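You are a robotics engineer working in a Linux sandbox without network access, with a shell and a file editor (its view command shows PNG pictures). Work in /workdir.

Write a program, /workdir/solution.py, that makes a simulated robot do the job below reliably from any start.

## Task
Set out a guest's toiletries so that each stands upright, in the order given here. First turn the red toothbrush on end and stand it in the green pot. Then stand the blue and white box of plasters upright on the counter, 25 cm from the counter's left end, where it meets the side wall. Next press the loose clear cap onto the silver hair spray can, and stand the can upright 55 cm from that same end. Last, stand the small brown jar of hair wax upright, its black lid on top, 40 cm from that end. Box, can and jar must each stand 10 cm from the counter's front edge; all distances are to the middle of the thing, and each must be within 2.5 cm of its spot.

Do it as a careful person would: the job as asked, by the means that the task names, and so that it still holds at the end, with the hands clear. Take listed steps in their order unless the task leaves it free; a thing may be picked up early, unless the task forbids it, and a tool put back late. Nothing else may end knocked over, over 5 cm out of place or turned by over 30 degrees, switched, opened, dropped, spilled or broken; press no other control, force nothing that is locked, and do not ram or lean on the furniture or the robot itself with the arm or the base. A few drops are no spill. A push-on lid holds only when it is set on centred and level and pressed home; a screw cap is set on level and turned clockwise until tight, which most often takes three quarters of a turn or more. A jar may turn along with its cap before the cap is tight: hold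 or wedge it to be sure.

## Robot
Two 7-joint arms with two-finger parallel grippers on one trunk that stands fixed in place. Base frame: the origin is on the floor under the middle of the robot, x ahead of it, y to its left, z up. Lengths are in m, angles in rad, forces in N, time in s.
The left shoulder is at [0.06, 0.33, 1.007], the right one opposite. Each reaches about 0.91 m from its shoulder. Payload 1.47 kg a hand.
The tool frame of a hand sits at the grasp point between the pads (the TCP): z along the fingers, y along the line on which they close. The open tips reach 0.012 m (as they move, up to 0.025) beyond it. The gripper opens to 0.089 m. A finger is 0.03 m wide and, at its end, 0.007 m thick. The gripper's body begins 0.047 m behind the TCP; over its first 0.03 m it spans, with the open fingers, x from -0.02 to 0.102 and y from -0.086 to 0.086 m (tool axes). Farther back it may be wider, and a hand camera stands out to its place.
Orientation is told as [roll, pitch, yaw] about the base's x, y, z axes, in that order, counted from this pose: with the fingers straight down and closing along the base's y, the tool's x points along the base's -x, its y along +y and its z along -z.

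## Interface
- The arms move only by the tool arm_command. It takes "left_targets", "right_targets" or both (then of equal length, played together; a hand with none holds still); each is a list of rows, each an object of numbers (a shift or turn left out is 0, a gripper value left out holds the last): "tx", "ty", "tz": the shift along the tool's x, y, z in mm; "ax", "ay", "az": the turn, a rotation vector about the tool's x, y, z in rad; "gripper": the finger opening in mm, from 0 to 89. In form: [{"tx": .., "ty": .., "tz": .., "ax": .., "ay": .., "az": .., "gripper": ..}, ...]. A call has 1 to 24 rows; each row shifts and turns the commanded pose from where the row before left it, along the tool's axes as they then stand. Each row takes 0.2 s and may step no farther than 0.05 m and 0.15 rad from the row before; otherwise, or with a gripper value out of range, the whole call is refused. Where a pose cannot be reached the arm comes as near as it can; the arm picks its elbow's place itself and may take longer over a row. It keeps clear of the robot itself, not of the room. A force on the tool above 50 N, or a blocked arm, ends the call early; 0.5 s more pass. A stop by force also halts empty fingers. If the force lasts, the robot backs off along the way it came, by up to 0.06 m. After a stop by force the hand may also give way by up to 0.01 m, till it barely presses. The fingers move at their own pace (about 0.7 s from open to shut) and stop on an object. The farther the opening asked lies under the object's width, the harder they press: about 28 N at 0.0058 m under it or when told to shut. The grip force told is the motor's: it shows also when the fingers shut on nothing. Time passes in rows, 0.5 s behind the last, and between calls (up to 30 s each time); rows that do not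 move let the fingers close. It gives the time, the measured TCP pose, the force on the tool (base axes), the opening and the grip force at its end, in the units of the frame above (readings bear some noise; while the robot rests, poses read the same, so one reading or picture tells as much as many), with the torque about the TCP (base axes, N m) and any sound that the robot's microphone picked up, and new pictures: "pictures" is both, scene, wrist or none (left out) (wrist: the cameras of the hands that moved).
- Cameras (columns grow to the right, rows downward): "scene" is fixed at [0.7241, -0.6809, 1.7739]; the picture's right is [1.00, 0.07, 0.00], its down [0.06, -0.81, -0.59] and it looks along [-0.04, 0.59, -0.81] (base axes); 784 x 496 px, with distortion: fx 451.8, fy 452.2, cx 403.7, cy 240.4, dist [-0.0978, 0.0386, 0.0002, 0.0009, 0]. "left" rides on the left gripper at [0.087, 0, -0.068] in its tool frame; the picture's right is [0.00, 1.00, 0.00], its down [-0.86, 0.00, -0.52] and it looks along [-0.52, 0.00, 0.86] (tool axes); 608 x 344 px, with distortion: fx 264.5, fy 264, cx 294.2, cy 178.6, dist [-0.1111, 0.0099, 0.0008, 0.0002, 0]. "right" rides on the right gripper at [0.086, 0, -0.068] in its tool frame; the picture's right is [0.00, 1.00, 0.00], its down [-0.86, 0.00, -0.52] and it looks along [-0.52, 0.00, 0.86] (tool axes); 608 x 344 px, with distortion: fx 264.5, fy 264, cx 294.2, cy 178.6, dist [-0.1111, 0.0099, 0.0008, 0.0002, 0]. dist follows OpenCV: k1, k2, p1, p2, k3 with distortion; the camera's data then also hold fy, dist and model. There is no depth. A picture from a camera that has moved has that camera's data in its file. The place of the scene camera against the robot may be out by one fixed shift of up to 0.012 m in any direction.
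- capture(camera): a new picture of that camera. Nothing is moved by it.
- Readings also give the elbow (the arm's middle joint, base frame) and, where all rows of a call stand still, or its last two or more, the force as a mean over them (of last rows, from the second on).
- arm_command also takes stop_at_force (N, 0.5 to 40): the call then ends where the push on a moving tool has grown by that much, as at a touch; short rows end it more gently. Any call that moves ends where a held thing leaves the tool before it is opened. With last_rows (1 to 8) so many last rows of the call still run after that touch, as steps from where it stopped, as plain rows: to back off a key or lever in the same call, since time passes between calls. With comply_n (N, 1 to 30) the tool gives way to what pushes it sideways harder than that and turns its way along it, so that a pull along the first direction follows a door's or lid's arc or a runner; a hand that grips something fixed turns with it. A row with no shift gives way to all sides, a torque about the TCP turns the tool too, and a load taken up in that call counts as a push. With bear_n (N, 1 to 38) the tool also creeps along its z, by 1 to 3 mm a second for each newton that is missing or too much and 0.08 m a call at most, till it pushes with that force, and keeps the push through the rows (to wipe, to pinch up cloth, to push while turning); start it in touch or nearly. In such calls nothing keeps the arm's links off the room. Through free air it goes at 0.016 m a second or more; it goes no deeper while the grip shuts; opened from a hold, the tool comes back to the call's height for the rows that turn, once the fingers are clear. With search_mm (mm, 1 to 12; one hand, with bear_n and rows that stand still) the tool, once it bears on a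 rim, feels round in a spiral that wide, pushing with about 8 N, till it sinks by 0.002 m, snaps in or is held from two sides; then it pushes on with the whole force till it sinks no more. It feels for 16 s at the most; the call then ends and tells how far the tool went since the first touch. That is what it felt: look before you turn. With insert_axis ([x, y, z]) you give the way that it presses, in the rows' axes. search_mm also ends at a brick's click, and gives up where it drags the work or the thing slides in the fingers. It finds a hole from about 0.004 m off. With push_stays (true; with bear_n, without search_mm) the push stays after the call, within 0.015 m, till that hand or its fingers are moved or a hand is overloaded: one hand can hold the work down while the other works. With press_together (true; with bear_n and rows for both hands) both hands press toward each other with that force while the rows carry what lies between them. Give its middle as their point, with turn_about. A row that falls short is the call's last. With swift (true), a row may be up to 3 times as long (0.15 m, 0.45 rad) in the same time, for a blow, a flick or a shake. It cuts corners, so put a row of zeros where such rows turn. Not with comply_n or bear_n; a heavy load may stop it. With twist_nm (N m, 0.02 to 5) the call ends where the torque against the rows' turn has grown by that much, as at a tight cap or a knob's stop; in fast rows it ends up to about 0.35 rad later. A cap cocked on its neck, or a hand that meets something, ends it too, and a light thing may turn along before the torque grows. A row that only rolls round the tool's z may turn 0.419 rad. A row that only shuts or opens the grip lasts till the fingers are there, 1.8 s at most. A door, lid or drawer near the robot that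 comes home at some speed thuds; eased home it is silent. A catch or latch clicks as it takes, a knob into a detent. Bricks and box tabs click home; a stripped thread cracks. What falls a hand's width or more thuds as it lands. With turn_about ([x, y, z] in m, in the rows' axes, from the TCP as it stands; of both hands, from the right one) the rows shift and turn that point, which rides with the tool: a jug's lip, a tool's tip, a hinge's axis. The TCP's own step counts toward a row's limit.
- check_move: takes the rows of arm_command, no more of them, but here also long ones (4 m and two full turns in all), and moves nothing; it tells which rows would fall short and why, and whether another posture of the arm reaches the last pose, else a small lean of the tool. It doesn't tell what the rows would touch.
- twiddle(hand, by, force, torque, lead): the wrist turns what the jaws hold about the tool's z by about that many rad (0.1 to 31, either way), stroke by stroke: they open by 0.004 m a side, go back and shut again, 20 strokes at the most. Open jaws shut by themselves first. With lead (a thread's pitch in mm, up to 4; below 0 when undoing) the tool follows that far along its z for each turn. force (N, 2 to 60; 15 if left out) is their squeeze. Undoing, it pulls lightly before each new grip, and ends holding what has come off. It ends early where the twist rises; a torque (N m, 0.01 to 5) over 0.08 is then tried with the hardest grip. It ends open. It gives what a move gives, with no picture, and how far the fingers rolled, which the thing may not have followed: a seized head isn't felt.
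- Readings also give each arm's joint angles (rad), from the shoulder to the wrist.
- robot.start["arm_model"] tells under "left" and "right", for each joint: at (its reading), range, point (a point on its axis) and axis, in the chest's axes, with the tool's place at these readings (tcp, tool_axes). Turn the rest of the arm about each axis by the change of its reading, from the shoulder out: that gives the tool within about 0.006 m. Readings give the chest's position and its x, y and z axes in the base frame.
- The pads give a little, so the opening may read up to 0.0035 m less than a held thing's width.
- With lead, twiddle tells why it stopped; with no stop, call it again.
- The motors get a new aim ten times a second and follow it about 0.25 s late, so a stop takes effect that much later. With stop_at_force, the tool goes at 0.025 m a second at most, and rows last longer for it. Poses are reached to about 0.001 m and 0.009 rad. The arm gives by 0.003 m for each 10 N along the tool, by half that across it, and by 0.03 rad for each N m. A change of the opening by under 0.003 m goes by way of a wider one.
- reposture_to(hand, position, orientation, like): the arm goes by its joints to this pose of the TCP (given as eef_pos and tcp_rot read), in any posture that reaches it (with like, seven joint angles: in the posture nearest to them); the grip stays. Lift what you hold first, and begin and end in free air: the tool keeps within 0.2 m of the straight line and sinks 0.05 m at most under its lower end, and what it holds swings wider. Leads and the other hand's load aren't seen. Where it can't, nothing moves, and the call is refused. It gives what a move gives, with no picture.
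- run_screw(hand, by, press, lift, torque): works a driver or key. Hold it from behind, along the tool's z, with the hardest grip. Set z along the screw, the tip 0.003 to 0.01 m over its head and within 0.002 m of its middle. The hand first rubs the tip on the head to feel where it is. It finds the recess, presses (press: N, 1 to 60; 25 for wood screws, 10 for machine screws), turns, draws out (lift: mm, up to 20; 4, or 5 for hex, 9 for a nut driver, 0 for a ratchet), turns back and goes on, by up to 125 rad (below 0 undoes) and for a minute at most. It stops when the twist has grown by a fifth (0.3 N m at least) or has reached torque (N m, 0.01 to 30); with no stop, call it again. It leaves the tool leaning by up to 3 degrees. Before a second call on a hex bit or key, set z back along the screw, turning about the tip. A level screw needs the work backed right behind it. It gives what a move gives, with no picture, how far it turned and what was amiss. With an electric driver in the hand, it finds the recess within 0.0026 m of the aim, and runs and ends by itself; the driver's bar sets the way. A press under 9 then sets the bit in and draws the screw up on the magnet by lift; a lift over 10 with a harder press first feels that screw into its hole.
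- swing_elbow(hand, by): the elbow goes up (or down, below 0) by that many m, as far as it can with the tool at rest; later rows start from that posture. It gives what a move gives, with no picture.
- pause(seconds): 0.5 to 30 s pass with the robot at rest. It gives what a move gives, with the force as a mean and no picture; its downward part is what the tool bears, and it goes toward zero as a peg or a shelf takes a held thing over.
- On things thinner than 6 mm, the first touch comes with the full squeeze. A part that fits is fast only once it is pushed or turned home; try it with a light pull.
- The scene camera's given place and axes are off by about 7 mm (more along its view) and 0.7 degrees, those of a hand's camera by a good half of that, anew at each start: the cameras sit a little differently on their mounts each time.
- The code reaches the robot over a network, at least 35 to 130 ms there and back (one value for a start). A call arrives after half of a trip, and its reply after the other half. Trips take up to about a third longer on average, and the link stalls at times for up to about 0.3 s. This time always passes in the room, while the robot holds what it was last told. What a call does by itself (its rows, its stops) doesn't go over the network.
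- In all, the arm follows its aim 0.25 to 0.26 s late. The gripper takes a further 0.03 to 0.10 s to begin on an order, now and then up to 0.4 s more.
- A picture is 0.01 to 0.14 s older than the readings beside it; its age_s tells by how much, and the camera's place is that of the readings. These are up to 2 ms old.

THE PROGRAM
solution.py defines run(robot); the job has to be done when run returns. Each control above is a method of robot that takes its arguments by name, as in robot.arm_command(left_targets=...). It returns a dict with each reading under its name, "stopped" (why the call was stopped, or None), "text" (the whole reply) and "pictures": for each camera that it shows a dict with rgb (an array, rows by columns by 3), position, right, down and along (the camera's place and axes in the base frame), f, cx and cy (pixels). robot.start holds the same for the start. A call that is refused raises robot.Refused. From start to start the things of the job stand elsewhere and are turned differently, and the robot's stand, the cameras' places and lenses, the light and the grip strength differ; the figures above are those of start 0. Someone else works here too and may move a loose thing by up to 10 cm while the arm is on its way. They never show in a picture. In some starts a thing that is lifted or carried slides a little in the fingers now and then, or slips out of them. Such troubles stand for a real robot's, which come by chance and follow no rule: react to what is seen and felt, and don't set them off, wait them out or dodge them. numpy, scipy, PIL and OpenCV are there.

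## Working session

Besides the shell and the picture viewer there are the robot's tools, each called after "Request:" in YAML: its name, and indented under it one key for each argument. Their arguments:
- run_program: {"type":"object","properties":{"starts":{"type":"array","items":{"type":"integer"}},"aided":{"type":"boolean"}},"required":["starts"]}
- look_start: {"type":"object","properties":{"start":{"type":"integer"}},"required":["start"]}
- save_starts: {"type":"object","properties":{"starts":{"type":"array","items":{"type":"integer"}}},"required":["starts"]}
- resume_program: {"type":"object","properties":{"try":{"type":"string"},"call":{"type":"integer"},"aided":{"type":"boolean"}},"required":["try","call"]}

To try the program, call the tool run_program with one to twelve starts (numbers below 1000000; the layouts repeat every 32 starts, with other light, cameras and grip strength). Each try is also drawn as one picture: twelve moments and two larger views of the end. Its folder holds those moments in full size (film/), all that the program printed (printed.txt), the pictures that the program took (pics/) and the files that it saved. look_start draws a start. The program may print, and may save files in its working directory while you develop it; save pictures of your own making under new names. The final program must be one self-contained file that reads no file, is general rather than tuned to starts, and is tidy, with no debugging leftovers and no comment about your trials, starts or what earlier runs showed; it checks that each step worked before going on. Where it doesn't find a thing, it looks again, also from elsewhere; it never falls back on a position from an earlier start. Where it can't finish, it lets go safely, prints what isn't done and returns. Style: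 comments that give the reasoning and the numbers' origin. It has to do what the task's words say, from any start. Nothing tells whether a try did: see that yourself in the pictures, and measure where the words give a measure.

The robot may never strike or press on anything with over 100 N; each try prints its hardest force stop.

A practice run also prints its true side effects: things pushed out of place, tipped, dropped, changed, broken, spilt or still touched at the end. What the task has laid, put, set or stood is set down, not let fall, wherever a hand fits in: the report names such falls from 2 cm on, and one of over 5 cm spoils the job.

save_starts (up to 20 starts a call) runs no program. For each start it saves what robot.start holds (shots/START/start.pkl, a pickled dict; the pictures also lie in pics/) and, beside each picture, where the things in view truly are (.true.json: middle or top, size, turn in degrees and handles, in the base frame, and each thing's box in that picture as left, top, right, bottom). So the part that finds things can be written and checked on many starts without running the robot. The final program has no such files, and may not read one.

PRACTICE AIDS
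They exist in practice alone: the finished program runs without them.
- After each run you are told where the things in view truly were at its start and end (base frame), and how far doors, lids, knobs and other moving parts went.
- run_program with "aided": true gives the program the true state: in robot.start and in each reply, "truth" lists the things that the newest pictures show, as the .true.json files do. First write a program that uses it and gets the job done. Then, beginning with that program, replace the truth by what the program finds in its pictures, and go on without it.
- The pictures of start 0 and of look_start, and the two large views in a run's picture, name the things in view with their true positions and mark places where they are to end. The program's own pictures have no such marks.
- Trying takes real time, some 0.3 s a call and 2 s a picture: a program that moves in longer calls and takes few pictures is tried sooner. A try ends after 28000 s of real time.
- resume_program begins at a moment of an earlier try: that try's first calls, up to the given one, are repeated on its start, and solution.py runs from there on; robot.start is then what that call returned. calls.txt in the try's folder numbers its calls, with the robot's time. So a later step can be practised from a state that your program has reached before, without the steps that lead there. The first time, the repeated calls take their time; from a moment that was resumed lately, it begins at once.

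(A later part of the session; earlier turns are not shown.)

Request:
run_program:
  starts: [3104,3105,3106,3107,3108,3109,3110,3111,3112,3113,3114,3115]

```text
start 3104: the program ran to its end; ended at 324 s after 146 calls; force stops 0; side effects: none; picture: runs/074_start3104/film.png
truly, at the start (base frame, m): toothbrush middle [0.555, -0.188, 0.824], turned -165.0 degrees; toothbrush pot top [0.521, -0.435, 0.822], turned 84.0 degrees; box of plasters middle [0.568, 0.338, 0.868], turned -40.0 degrees; short counter top [0.815, 0.17, 0.816], turned -90.0 degrees; hair spray can middle [0.645, -0.111, 0.91], turned -167.0 degrees; hair wax tin middle [0.63, 0.08, 0.85], turned -90.0 degrees; spray button middle [0.645, -0.111, 1.013], slid to -0.0 (shut 0.0, open 0.003); wax tin lid middle [0.63, 0.08, 0.88], turned -90.0 degrees; hair spray cap middle [0.63, 0.18, 0.846], turned -90.0 degrees
truly, at the end (base frame, m): toothbrush middle [0.543, -0.421, 0.916], turned 43.0 degrees; toothbrush pot top [0.521, -0.435, 0.822], turned 84.0 degrees; box of plasters middle [0.532, 0.226, 0.868], turned -60.0 degrees; short counter top [0.815, 0.17, 0.816], turned -90.0 degrees; hair spray can middle [0.531, -0.072, 0.91], turned -122.0 degrees; hair wax tin middle [0.531, 0.079, 0.85], turned -60.0 degrees; spray button middle [0.531, -0.072, 1.013], slid to -0.0 (shut 0.0, open 0.003); hair spray cap middle [0.531, -0.072, 0.997], turned -160.0 degrees; wax tin lid middle [0.531, 0.079, 0.88], turned -60.0 degrees; toothbrush pot middle [0.521, -0.435, 0.866], turned 84.0 degrees; nail brush middle [0.78, 0.08, 0.833], turned -5.0 degrees; sponge middle [0.78, -0.03, 0.832]
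truly, parts that move: spray button slides from 0 (shut) to 3 (open) mm: -0 at the start, -0 to -0 on the way, -0 at the end; left cupboard door turns from 0 (shut) to 95 (open) degrees: 0 at the start, 0 to 0 on the way, 0 at the end; top towel drawer slides from 0 (shut) to 400 (open) mm: 0 at the start, 0 to 0 on the way, 0 at the end; second towel drawer slides from 0 (shut) to 400 (open) mm: 0 at the start, 0 to 0 on the way, 0 at the end; soap pump slides from 0 (shut) to 15 (open) mm: -0 at the start, -0 to -0 on the way, -0 at the end
Starting anew, as the box has moved.
Starting anew, as the box has moved.
Done: the toothbrush stands in the pot, and box, capped can and jar stand on their spots.

start 3105: the program ran to its end; ended at 266 s after 129 calls; force stops 0; side effects: none; picture: runs/074_start3105/film.png
truly, at the start (base frame, m): toothbrush middle [0.47, -0.477, 0.824], turned 96.0 degrees; toothbrush pot top [0.525, -0.303, 0.822], turned 18.0 degrees; box of plasters middle [0.409, 0.427, 0.868], turned -40.0 degrees; short counter top [0.765, 0.17, 0.816], turned -90.0 degrees; hair spray can middle [0.552, -0.012, 0.91], turned -64.0 degrees; hair wax tin middle [0.58, 0.08, 0.85], turned -90.0 degrees; spray button middle [0.552, -0.012, 1.013], slid to -0.0 (shut 0.0, open 0.003); toothbrush pot middle [0.525, -0.303, 0.866], turned 18.0 degrees; wax tin lid middle [0.58, 0.08, 0.88], turned -90.0 degrees; hair spray cap middle [0.58, 0.18, 0.846], turned -90.0 degrees
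truly, at the end (base frame, m): toothbrush middle [0.523, -0.277, 0.916], turned 89.0 degrees; toothbrush pot top [0.525, -0.303, 0.822], turned 18.0 degrees; box of plasters middle [0.481, 0.233, 0.868], turned -135.0 degrees; short counter top [0.765, 0.17, 0.816], turned -90.0 degrees; hair spray can middle [0.48, -0.066, 0.91], turned -64.0 degrees; hair wax tin middle [0.482, 0.083, 0.85], turned -90.0 degrees; spray button middle [0.48, -0.066, 1.013], slid to -0.0 (shut 0.0, open 0.003); hair spray cap middle [0.48, -0.066, 0.997], turned -179.0 degrees; wax tin lid middle [0.482, 0.083, 0.88], turned -90.0 degrees; toothbrush pot middle [0.525, -0.303, 0.866], turned 18.0 degrees; nail brush middle [0.73, 0.08, 0.833], turned -5.0 degrees; sponge middle [0.73, -0.03, 0.832]
truly, parts that move: spray button slides from 0 (shut) to 3 (open) mm: -0 at the start, -0 to -0 on the way, -0 at the end; left cupboard door turns from 0 (shut) to 95 (open) degrees: 0 at the start, 0 to 0 on the way, 0 at the end; top towel drawer slides from 0 (shut) to 400 (open) mm: 0 at the start, 0 to 0 on the way, 0 at the end; second towel drawer slides from 0 (shut) to 400 (open) mm: 0 at the start, 0 to 0 on the way, 0 at the end
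Done: the toothbrush stands in the pot, and box, capped can and jar stand on their spots.

start 3106: the program ran to its end; ended at 272 s after 132 calls; force stops 0; side effects: none; picture: runs/074_start3106/film.png
truly, at the start (base frame, m): toothbrush middle [0.51, -0.4, 0.824], turned -159.0 degrees; toothbrush pot top [0.508, -0.21, 0.822], turned 59.0 degrees; box of plasters middle [0.524, 0.403, 0.868], turned -40.0 degrees; short counter top [0.765, 0.22, 0.816], turned -90.0 degrees; hair spray can middle [0.396, 0.011, 0.91], turned 91.0 degrees; hair wax tin middle [0.58, 0.13, 0.85], turned -90.0 degrees; spray button middle [0.396, 0.011, 1.013], slid to -0.0 (shut 0.0, open 0.003); toothbrush pot middle [0.508, -0.21, 0.866], turned 59.0 degrees; wax tin lid middle [0.58, 0.13, 0.88], turned -90.0 degrees; hair spray cap middle [0.58, 0.23, 0.846], turned -90.0 degrees
truly, at the end (base frame, m): toothbrush middle [0.521, -0.187, 0.917], turned 57.0 degrees; toothbrush pot top [0.508, -0.21, 0.822], turned 59.0 degrees; box of plasters middle [0.482, 0.285, 0.868], turned -90.0 degrees; short counter top [0.765, 0.22, 0.816], turned -90.0 degrees; hair spray can middle [0.48, -0.018, 0.91], turned 91.0 degrees; hair wax tin middle [0.483, 0.133, 0.85], turned -90.0 degrees; spray button middle [0.48, -0.018, 1.013], slid to -0.0 (shut 0.0, open 0.003); hair spray cap middle [0.48, -0.018, 0.997], turned -178.0 degrees; wax tin lid middle [0.483, 0.133, 0.88], turned -90.0 degrees; nail brush middle [0.73, 0.13, 0.833], turned -5.0 degrees; sponge middle [0.73, 0.02, 0.832]; toothbrush pot middle [0.508, -0.21, 0.866], turned 59.0 degrees
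truly, parts that move: spray button slides from 0 (shut) to 3 (open) mm: -0 at the start, -0 to -0 on the way, -0 at the end; left cupboard door turns from 0 (shut) to 95 (open) degrees: 0 at the start, 0 to 0 on the way, 0 at the end; top towel drawer slides from 0 (shut) to 400 (open) mm: 0 at the start, 0 to 0 on the way, 0 at the end; second towel drawer slides from 0 (shut) to 400 (open) mm: 0 at the start, 0 to 0 on the way, 0 at the end
Done: the toothbrush stands in the pot, and box, capped can and jar stand on their spots.

start 3107: the program ran to its end; ended at 249 s after 125 calls; force stops 0; side effects: none; picture: runs/074_start3107/film.png
truly, at the start (base frame, m): toothbrush middle [0.521, -0.362, 0.824], turned -90.0 degrees; toothbrush pot top [0.432, -0.2, 0.822], turned 109.0 degrees; box of plasters middle [0.561, 0.476, 0.868], turned -40.0 degrees; short counter top [0.765, 0.22, 0.816], turned -90.0 degrees; hair spray can middle [0.503, 0.109, 0.91], turned 73.0 degrees; hair wax tin middle [0.58, 0.13, 0.85], turned -90.0 degrees; spray button middle [0.503, 0.109, 1.013], slid to -0.0 (shut 0.0, open 0.003); wax tin lid middle [0.58, 0.13, 0.88], turned -90.0 degrees; toothbrush pot middle [0.432, -0.2, 0.866], turned 109.0 degrees; hair spray cap middle [0.58, 0.23, 0.846], turned -90.0 degrees
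truly, at the end (base frame, m): toothbrush middle [0.451, -0.218, 0.916], turned -44.0 degrees; toothbrush pot top [0.432, -0.2, 0.822], turned 109.0 degrees; box of plasters middle [0.483, 0.28, 0.868], turned 90.0 degrees; short counter top [0.765, 0.22, 0.816], turned -90.0 degrees; hair spray can middle [0.481, -0.016, 0.91], turned 73.0 degrees; hair wax tin middle [0.483, 0.132, 0.85], turned -72.0 degrees; spray button middle [0.481, -0.016, 1.013], slid to -0.0 (shut 0.0, open 0.003); hair spray cap middle [0.481, -0.016, 0.997], turned -103.0 degrees; wax tin lid middle [0.483, 0.132, 0.88], turned -72.0 degrees; nail brush middle [0.73, 0.13, 0.833], turned -5.0 degrees; toothbrush pot middle [0.432, -0.2, 0.866], turned 109.0 degrees; sponge middle [0.73, 0.02, 0.832]
truly, parts that move: spray button slides from 0 (shut) to 3 (open) mm: -0 at the start, -0 to -0 on the way, -0 at the end; drain stopper slides from 0 (shut) to 11 (open) mm: -0 at the start, -0 to -0 on the way, -0 at the end; left cupboard door turns from 0 (shut) to 95 (open) degrees: 0 at the start, 0 to 0 on the way, 0 at the end; top towel drawer slides from 0 (shut) to 400 (open) mm: 0 at the start, 0 to 0 on the way, 0 at the end; second towel drawer slides from 0 (shut) to 400 (open) mm: 0 at the start, 0 to 0 on the way, 0 at the end
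Done: the toothbrush stands in the pot, and box, capped can and jar stand on their spots.

start 3108: the program ran to its end; ended at 277 s after 143 calls; force stops 0; side effects: none; picture: runs/074_start3108/film.png
truly, at the start (base frame, m): toothbrush middle [0.574, -0.319, 0.824], turned 39.0 degrees; toothbrush pot top [0.535, -0.159, 0.822], turned 32.0 degrees; box of plasters middle [0.411, 0.365, 0.868], turned -40.0 degrees; short counter top [0.765, 0.27, 0.816], turned -90.0 degrees; hair spray can middle [0.493, 0.071, 0.91], turned -133.0 degrees; hair wax tin middle [0.58, 0.18, 0.85], turned -90.0 degrees; spray button middle [0.493, 0.071, 1.013], slid to -0.0 (shut 0.0, open 0.003); wax tin lid middle [0.58, 0.18, 0.88], turned -90.0 degrees; hair spray cap middle [0.58, 0.28, 0.846], turned -90.0 degrees
truly, at the end (base frame, m): toothbrush middle [0.541, -0.134, 0.917], turned 79.0 degrees; toothbrush pot top [0.535, -0.159, 0.822], turned 32.0 degrees; box of plasters middle [0.48, 0.333, 0.868], turned -90.0 degrees; short counter top [0.765, 0.27, 0.816], turned -90.0 degrees; hair spray can middle [0.479, 0.032, 0.91], turned -163.0 degrees; hair wax tin middle [0.481, 0.181, 0.85], turned -75.0 degrees; spray button middle [0.479, 0.032, 1.013], slid to -0.0 (shut 0.0, open 0.003); hair spray cap middle [0.479, 0.032, 0.997], turned 75.0 degrees; wax tin lid middle [0.481, 0.181, 0.88], turned -75.0 degrees; nail brush middle [0.73, 0.18, 0.833], turned -5.0 degrees; sponge middle [0.73, 0.07, 0.832]
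truly, parts that move: spray button slides from 0 (shut) to 3 (open) mm: -0 at the start, -0 to -0 on the way, -0 at the end; soap pump slides from 0 (shut) to 15 (open) mm: -0 at the start, -0 to -0 on the way, -0 at the end; drain stopper slides from 0 (shut) to 11 (open) mm: -0 at the start, -0 to -0 on the way, -0 at the end; top towel drawer slides from 0 (shut) to 400 (open) mm: 0 at the start, 0 to 0 on the way, 0 at the end; second towel drawer slides from 0 (shut) to 400 (open) mm: 0 at the start, 0 to 0 on the way, 0 at the end
Starting anew, as the brush has moved.
Done: the toothbrush stands in the pot, and box, capped can and jar stand on their spots.

start 3109: the program ran to its end; ended at 265 s after 132 calls; force stops 0; side effects: none; picture: runs/074_start3109/film.png
truly, at the start (base frame, m): toothbrush middle [0.473, -0.275, 0.824], turned 163.0 degrees; toothbrush pot top [0.44, -0.084, 0.822], turned -156.0 degrees; box of plasters middle [0.528, 0.422, 0.868], turned -40.0 degrees; short counter top [0.765, 0.27, 0.816], turned -90.0 degrees; hair spray can middle [0.426, 0.073, 0.91], turned -43.0 degrees; hair wax tin middle [0.58, 0.18, 0.85], turned -90.0 degrees; spray button middle [0.426, 0.073, 1.013], slid to -0.0 (shut 0.0, open 0.003); toothbrush pot middle [0.44, -0.084, 0.866], turned -156.0 degrees; wax tin lid middle [0.58, 0.18, 0.88], turned -90.0 degrees; hair spray cap middle [0.58, 0.28, 0.846], turned -90.0 degrees
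truly, at the end (base frame, m): toothbrush middle [0.44, -0.058, 0.916], turned 92.0 degrees; box of plasters middle [0.481, 0.334, 0.868], turned -90.0 degrees; short counter top [0.765, 0.27, 0.816], turned -90.0 degrees; hair spray can middle [0.478, 0.032, 0.91], turned -43.0 degrees; hair wax tin middle [0.482, 0.179, 0.85], turned -90.0 degrees; spray button middle [0.478, 0.032, 1.013], slid to -0.0 (shut 0.0, open 0.003); hair spray cap middle [0.478, 0.032, 0.997], turned -179.0 degrees; wax tin lid middle [0.482, 0.179, 0.88], turned -90.0 degrees; toothbrush pot middle [0.44, -0.084, 0.866], turned -156.0 degrees; nail brush middle [0.73, 0.18, 0.833], turned -5.0 degrees; sponge middle [0.73, 0.07, 0.832]
truly, parts that move: spray button slides from 0 (shut) to 3 (open) mm: -0 at the start, -0 to -0 on the way, -0 at the end; left cupboard door turns from 0 (shut) to 95 (open) degrees: 0 at the start, 0 to 0 on the way, 0 at the end; top towel drawer slides from 0 (shut) to 400 (open) mm: 0 at the start, 0 to 0 on the way, 0 at the end; second towel drawer slides from 0 (shut) to 400 (open) mm: 0 at the start, 0 to 0 on the way, 0 at the end
Done: the toothbrush stands in the pot, and box, capped can and jar stand on their spots.

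start 3110: the program ran to its end; ended at 252 s after 130 calls; force stops 0; side effects: none; picture: runs/074_start3110/film.png
truly, at the start (base frame, m): toothbrush middle [0.386, -0.061, 0.824], turned 63.0 degrees; box of plasters middle [0.475, 0.381, 0.868], turned -40.0 degrees; short counter top [0.715, 0.27, 0.816], turned -90.0 degrees; hair spray can middle [0.537, 0.052, 0.91], turned 179.0 degrees; hair wax tin middle [0.53, 0.18, 0.85], turned -90.0 degrees; spray button middle [0.537, 0.052, 1.013], slid to -0.0 (shut 0.0, open 0.003); wax tin lid middle [0.53, 0.18, 0.88], turned -90.0 degrees; toothbrush pot middle [0.525, -0.042, 0.866], turned 68.0 degrees; hair spray cap middle [0.53, 0.28, 0.846], turned -90.0 degrees
truly, at the end (base frame, m): toothbrush middle [0.513, -0.019, 0.917], turned 120.0 degrees; toothbrush pot top [0.525, -0.042, 0.822], turned 68.0 degrees; box of plasters middle [0.434, 0.335, 0.868], turned -90.0 degrees; short counter top [0.715, 0.27, 0.816], turned -90.0 degrees; hair spray can middle [0.431, 0.028, 0.91], turned -136.0 degrees; hair wax tin middle [0.433, 0.182, 0.85], turned -90.0 degrees; spray button middle [0.431, 0.028, 1.013], slid to -0.0 (shut 0.0, open 0.003); hair spray cap middle [0.431, 0.028, 0.997], turned -105.0 degrees; wax tin lid middle [0.433, 0.182, 0.88], turned -90.0 degrees; toothbrush pot middle [0.525, -0.042, 0.866], turned 68.0 degrees; nail brush middle [0.68, 0.18, 0.833], turned -5.0 degrees; sponge middle [0.68, 0.07, 0.832]
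truly, parts that move: spray button slides from 0 (shut) to 3 (open) mm: -0 at the start, -0 to -0 on the way, -0 at the end; top towel drawer slides from 0 (shut) to 400 (open) mm: 0 at the start, 0 to 0 on the way, 0 at the end; left cupboard door turns from 0 (shut) to 95 (open) degrees: 0 at the start, 0 to 0 on the way, 0 at the end; soap pump slides from 0 (shut) to 15 (open) mm: -0 at the start, -0 to -0 on the way, -0 at the end; second towel drawer slides from 0 (shut) to 400 (open) mm: 0 at the start, 0 to 0 on the way, 0 at the end
Done: the toothbrush stands in the pot, and box, capped can and jar stand on their spots.

start 3111: the program ran to its end; ended at 256 s after 128 calls; force stops 0; side effects: none; picture: runs/074_start3111/film.png
truly, at the start (base frame, m): toothbrush middle [0.518, -0.35, 0.824], turned -113.0 degrees; toothbrush pot top [0.647, -0.33, 0.822], turned -77.0 degrees; box of plasters middle [0.568, 0.36, 0.868], turned -40.0 degrees; short counter top [0.815, 0.17, 0.816], turned -90.0 degrees; hair spray can middle [0.464, -0.047, 0.91], turned 118.0 degrees; hair wax tin middle [0.63, 0.08, 0.85], turned -90.0 degrees; spray button middle [0.464, -0.047, 1.013], slid to -0.0 (shut 0.0, open 0.003); wax tin lid middle [0.63, 0.08, 0.88], turned -90.0 degrees; hair spray cap middle [0.63, 0.18, 0.846], turned -90.0 degrees
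truly, at the end (base frame, m): toothbrush middle [0.67, -0.342, 0.916], turned -26.0 degrees; toothbrush pot top [0.647, -0.33, 0.822], turned -77.0 degrees; box of plasters middle [0.533, 0.229, 0.868], turned -90.0 degrees; short counter top [0.815, 0.17, 0.816], turned -90.0 degrees; hair spray can middle [0.532, -0.068, 0.91], turned 118.0 degrees; hair wax tin middle [0.531, 0.079, 0.85], turned -90.0 degrees; spray button middle [0.532, -0.068, 1.013], slid to -0.0 (shut 0.0, open 0.003); hair spray cap middle [0.532, -0.068, 0.997], turned -179.0 degrees; wax tin lid middle [0.531, 0.079, 0.88], turned -90.0 degrees; nail brush middle [0.78, 0.08, 0.833], turned -5.0 degrees; sponge middle [0.78, -0.03, 0.832]
truly, parts that move: spray button slides from 0 (shut) to 3 (open) mm: -0 at the start, -0 to -0 on the way, -0 at the end; left cupboard door turns from 0 (shut) to 95 (open) degrees: 0 at the start, 0 to 0 on the way, 0 at the end; soap pump slides from 0 (shut) to 15 (open) mm: -0 at the start, -0 to -0 on the way, -0 at the end; drain stopper slides from 0 (shut) to 11 (open) mm: -0 at the start, -0 to -0 on the way, -0 at the end; top towel drawer slides from 0 (shut) to 400 (open) mm: 0 at the start, 0 to 0 on the way, 0 at the end; second towel drawer slides from 0 (shut) to 400 (open) mm: 0 at the start, 0 to 0 on the way, 0 at the end
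Done: the toothbrush stands in the pot, and box, capped can and jar stand on their spots.

start 3112: the program ran to its end; ended at 255 s after 131 calls; force stops 0; side effects: none; picture: runs/074_start3112/film.png
truly, at the start (base frame, m): toothbrush middle [0.448, -0.154, 0.824], turned 24.0 degrees; toothbrush pot top [0.543, -0.419, 0.822], turned 127.0 degrees; box of plasters middle [0.542, 0.31, 0.868], turned -40.0 degrees; short counter top [0.765, 0.17, 0.816], turned -90.0 degrees; hair spray can middle [0.41, 0.073, 0.91], turned 25.0 degrees; hair wax tin middle [0.58, 0.08, 0.85], turned -90.0 degrees; spray button middle [0.41, 0.073, 1.013], slid to -0.0 (shut 0.0, open 0.003); wax tin lid middle [0.58, 0.08, 0.88], turned -90.0 degrees; hair spray cap middle [0.58, 0.18, 0.846], turned -90.0 degrees
truly, at the end (base frame, m): toothbrush middle [0.545, -0.445, 0.917], turned -88.0 degrees; toothbrush pot top [0.543, -0.419, 0.822], turned 127.0 degrees; box of plasters middle [0.481, 0.233, 0.868], turned -90.0 degrees; short counter top [0.765, 0.17, 0.816], turned -90.0 degrees; hair spray can middle [0.482, -0.067, 0.91], turned 39.0 degrees; hair wax tin middle [0.481, 0.084, 0.85], turned -75.0 degrees; spray button middle [0.482, -0.067, 1.013], slid to -0.0 (shut 0.0, open 0.003); hair spray cap middle [0.482, -0.067, 0.997], turned 30.0 degrees; wax tin lid middle [0.481, 0.084, 0.88], turned -75.0 degrees; toothbrush pot middle [0.543, -0.419, 0.866], turned 127.0 degrees; nail brush middle [0.73, 0.08, 0.833], turned -5.0 degrees; sponge middle [0.73, -0.03, 0.832]
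truly, parts that move: spray button slides from 0 (shut) to 3 (open) mm: -0 at the start, -0 to -0 on the way, -0 at the end; top towel drawer slides from 0 (shut) to 400 (open) mm: 0 at the start, 0 to 0 on the way, 0 at the end; left cupboard door turns from 0 (shut) to 95 (open) degrees: 0 at the start, 0 to 0 on the way, 0 at the end; second towel drawer slides from 0 (shut) to 400 (open) mm: 0 at the start, 0 to 0 on the way, 0 at the end
Done: the toothbrush stands in the pot, and box, capped can and jar stand on their spots.

start 3113: the program ran to its end; ended at 268 s after 127 calls; force stops 0; side effects: none; picture: runs/074_start3113/film.png
truly, at the start (base frame, m): toothbrush middle [0.498, -0.327, 0.824], turned -74.0 degrees; toothbrush pot top [0.613, -0.361, 0.822], turned -141.0 degrees; box of plasters middle [0.482, 0.391, 0.868], turned -40.0 degrees; short counter top [0.815, 0.17, 0.816], turned -90.0 degrees; hair spray can middle [0.606, -0.11, 0.91], turned -179.0 degrees; hair wax tin middle [0.63, 0.08, 0.85], turned -90.0 degrees; spray button middle [0.606, -0.11, 1.013], slid to -0.0 (shut 0.0, open 0.003); wax tin lid middle [0.63, 0.08, 0.88], turned -90.0 degrees; hair spray cap middle [0.63, 0.18, 0.846], turned -90.0 degrees; toothbrush pot middle [0.613, -0.361, 0.866], turned -141.0 degrees
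truly, at the end (base frame, m): toothbrush middle [0.627, -0.383, 0.916], turned -50.0 degrees; toothbrush pot top [0.613, -0.361, 0.822], turned -141.0 degrees; box of plasters middle [0.532, 0.234, 0.868], turned -90.0 degrees; short counter top [0.815, 0.17, 0.816], turned -90.0 degrees; hair spray can middle [0.532, -0.066, 0.91], turned -149.0 degrees; hair wax tin middle [0.532, 0.084, 0.85], turned -75.0 degrees; spray button middle [0.532, -0.066, 1.013], slid to -0.0 (shut 0.0, open 0.003); hair spray cap middle [0.532, -0.066, 0.997], turned 180.0 degrees; wax tin lid middle [0.532, 0.084, 0.88], turned -75.0 degrees; nail brush middle [0.78, 0.08, 0.833], turned -5.0 degrees; sponge middle [0.78, -0.03, 0.832]; toothbrush pot middle [0.613, -0.361, 0.866], turned -141.0 degrees
truly, parts that move: spray button slides from 0 (shut) to 3 (open) mm: -0 at the start, -0 to -0 on the way, -0 at the end; left cupboard door turns from 0 (shut) to 95 (open) degrees: 0 at the start, 0 to 0 on the way, 0 at the end; soap pump slides from 0 (shut) to 15 (open) mm: -0 at the start, -0 to -0 on the way, -0 at the end; top towel drawer slides from 0 (shut) to 400 (open) mm: 0 at the start, 0 to 0 on the way, 0 at the end; second towel drawer slides from 0 (shut) to 400 (open) mm: 0 at the start, 0 to 0 on the way, 0 at the end
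Done: the toothbrush stands in the pot, and box, capped can and jar stand on their spots.

start 3114: the program ran to its end; ended at 280 s after 129 calls; force stops 0; side effects: none; picture: runs/074_start3114/film.png
truly, at the start (base frame, m): toothbrush middle [0.421, -0.072, 0.824], turned 91.0 degrees; toothbrush pot top [0.556, -0.305, 0.822], turned -171.0 degrees; box of plasters middle [0.454, 0.41, 0.868], turned -40.0 degrees; short counter top [0.765, 0.27, 0.816], turned -90.0 degrees; hair spray can middle [0.621, -0.022, 0.91], turned 98.0 degrees; hair wax tin middle [0.58, 0.18, 0.85], turned -90.0 degrees; spray button middle [0.621, -0.022, 1.013], slid to -0.0 (shut 0.0, open 0.003); wax tin lid middle [0.58, 0.18, 0.88], turned -90.0 degrees; hair spray cap middle [0.58, 0.28, 0.846], turned -90.0 degrees; toothbrush pot middle [0.556, -0.305, 0.866], turned -171.0 degrees
truly, at the end (base frame, m): toothbrush middle [0.565, -0.281, 0.916], turned 77.0 degrees; toothbrush pot top [0.556, -0.305, 0.822], turned -171.0 degrees; box of plasters middle [0.481, 0.336, 0.868], turned -90.0 degrees; short counter top [0.765, 0.27, 0.816], turned -90.0 degrees; hair spray can middle [0.476, 0.033, 0.91], turned 143.0 degrees; hair wax tin middle [0.478, 0.184, 0.85], turned -90.0 degrees; spray button middle [0.476, 0.033, 1.013], slid to -0.0 (shut 0.0, open 0.003); hair spray cap middle [0.476, 0.033, 0.997], turned 165.0 degrees; wax tin lid middle [0.478, 0.184, 0.88], turned -90.0 degrees; nail brush middle [0.73, 0.18, 0.833], turned -5.0 degrees; toothbrush pot middle [0.556, -0.305, 0.866], turned -171.0 degrees; sponge middle [0.73, 0.07, 0.832]
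truly, parts that move: spray button slides from 0 (shut) to 3 (open) mm: -0 at the start, -0 to -0 on the way, -0 at the end; top towel drawer slides from 0 (shut) to 400 (open) mm: 0 at the start, 0 to 0 on the way, 0 at the end; left cupboard door turns from 0 (shut) to 95 (open) degrees: 0 at the start, 0 to 0 on the way, 0 at the end; second towel drawer slides from 0 (shut) to 400 (open) mm: 0 at the start, 0 to 0 on the way, 0 at the end; soap pump slides from 0 (shut) to 15 (open) mm: -0 at the start, -0 to -0 on the way, -0 at the end
Done: the toothbrush stands in the pot, and box, capped can and jar stand on their spots.

start 3115: the program ran to its end; ended at 263 s after 133 calls; force stops 0; side effects: none; picture: runs/074_start3115/film.png
truly, at the start (base frame, m): toothbrush middle [0.583, -0.316, 0.824], turned 121.0 degrees; toothbrush pot top [0.54, -0.142, 0.822], turned 129.0 degrees; box of plasters middle [0.481, 0.218, 0.868], turned -40.0 degrees; short counter top [0.765, 0.27, 0.816], turned -90.0 degrees; hair spray can middle [0.49, 0.115, 0.91], turned 143.0 degrees; hair wax tin middle [0.58, 0.18, 0.85], turned -90.0 degrees; spray button middle [0.49, 0.115, 1.013], slid to -0.0 (shut 0.0, open 0.003); toothbrush pot middle [0.54, -0.142, 0.866], turned 129.0 degrees; wax tin lid middle [0.58, 0.18, 0.88], turned -90.0 degrees
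truly, at the end (base frame, m): toothbrush middle [0.531, -0.118, 0.916], turned 108.0 degrees; toothbrush pot top [0.54, -0.142, 0.822], turned 129.0 degrees; box of plasters middle [0.483, 0.334, 0.868], turned -91.0 degrees; short counter top [0.765, 0.27, 0.816], turned -90.0 degrees; hair spray can middle [0.481, 0.029, 0.91], turned 143.0 degrees; hair wax tin middle [0.482, 0.18, 0.85], turned -60.0 degrees; spray button middle [0.481, 0.029, 1.013], slid to -0.0 (shut 0.0, open 0.003); hair spray cap middle [0.481, 0.029, 0.997], turned -120.0 degrees; wax tin lid middle [0.482, 0.18, 0.88], turned -60.0 degrees; nail brush middle [0.73, 0.18, 0.833], turned -5.0 degrees; sponge middle [0.73, 0.07, 0.832]; toothbrush pot middle [0.54, -0.142, 0.866], turned 129.0 degrees
truly, parts that move: spray button slides from 0 (shut) to 3 (open) mm: -0 at the start, -0 to -0 on the way, -0 at the end; drain stopper slides from 0 (shut) to 11 (open) mm: -0 at the start, -0 to -0 on the way, -0 at the end; soap pump slides from 0 (shut) to 15 (open) mm: -0 at the start, -0 to -0 on the way, -0 at the end; left cupboard door turns from 0 (shut) to 95 (open) degrees: 0 at the start, 0 to 0 on the way, 0 at the end; top towel drawer slides from 0 (shut) to 400 (open) mm: 0 at the start, 0 to 0 on the way, 0 at the end; second towel drawer slides from 0 (shut) to 400 (open) mm: 0 at the start, 0 to 0 on the way, 0 at the end
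Starting anew, as the brush has moved.
Done: the toothbrush stands in the pot, and box, capped can and jar stand on their spots.
```

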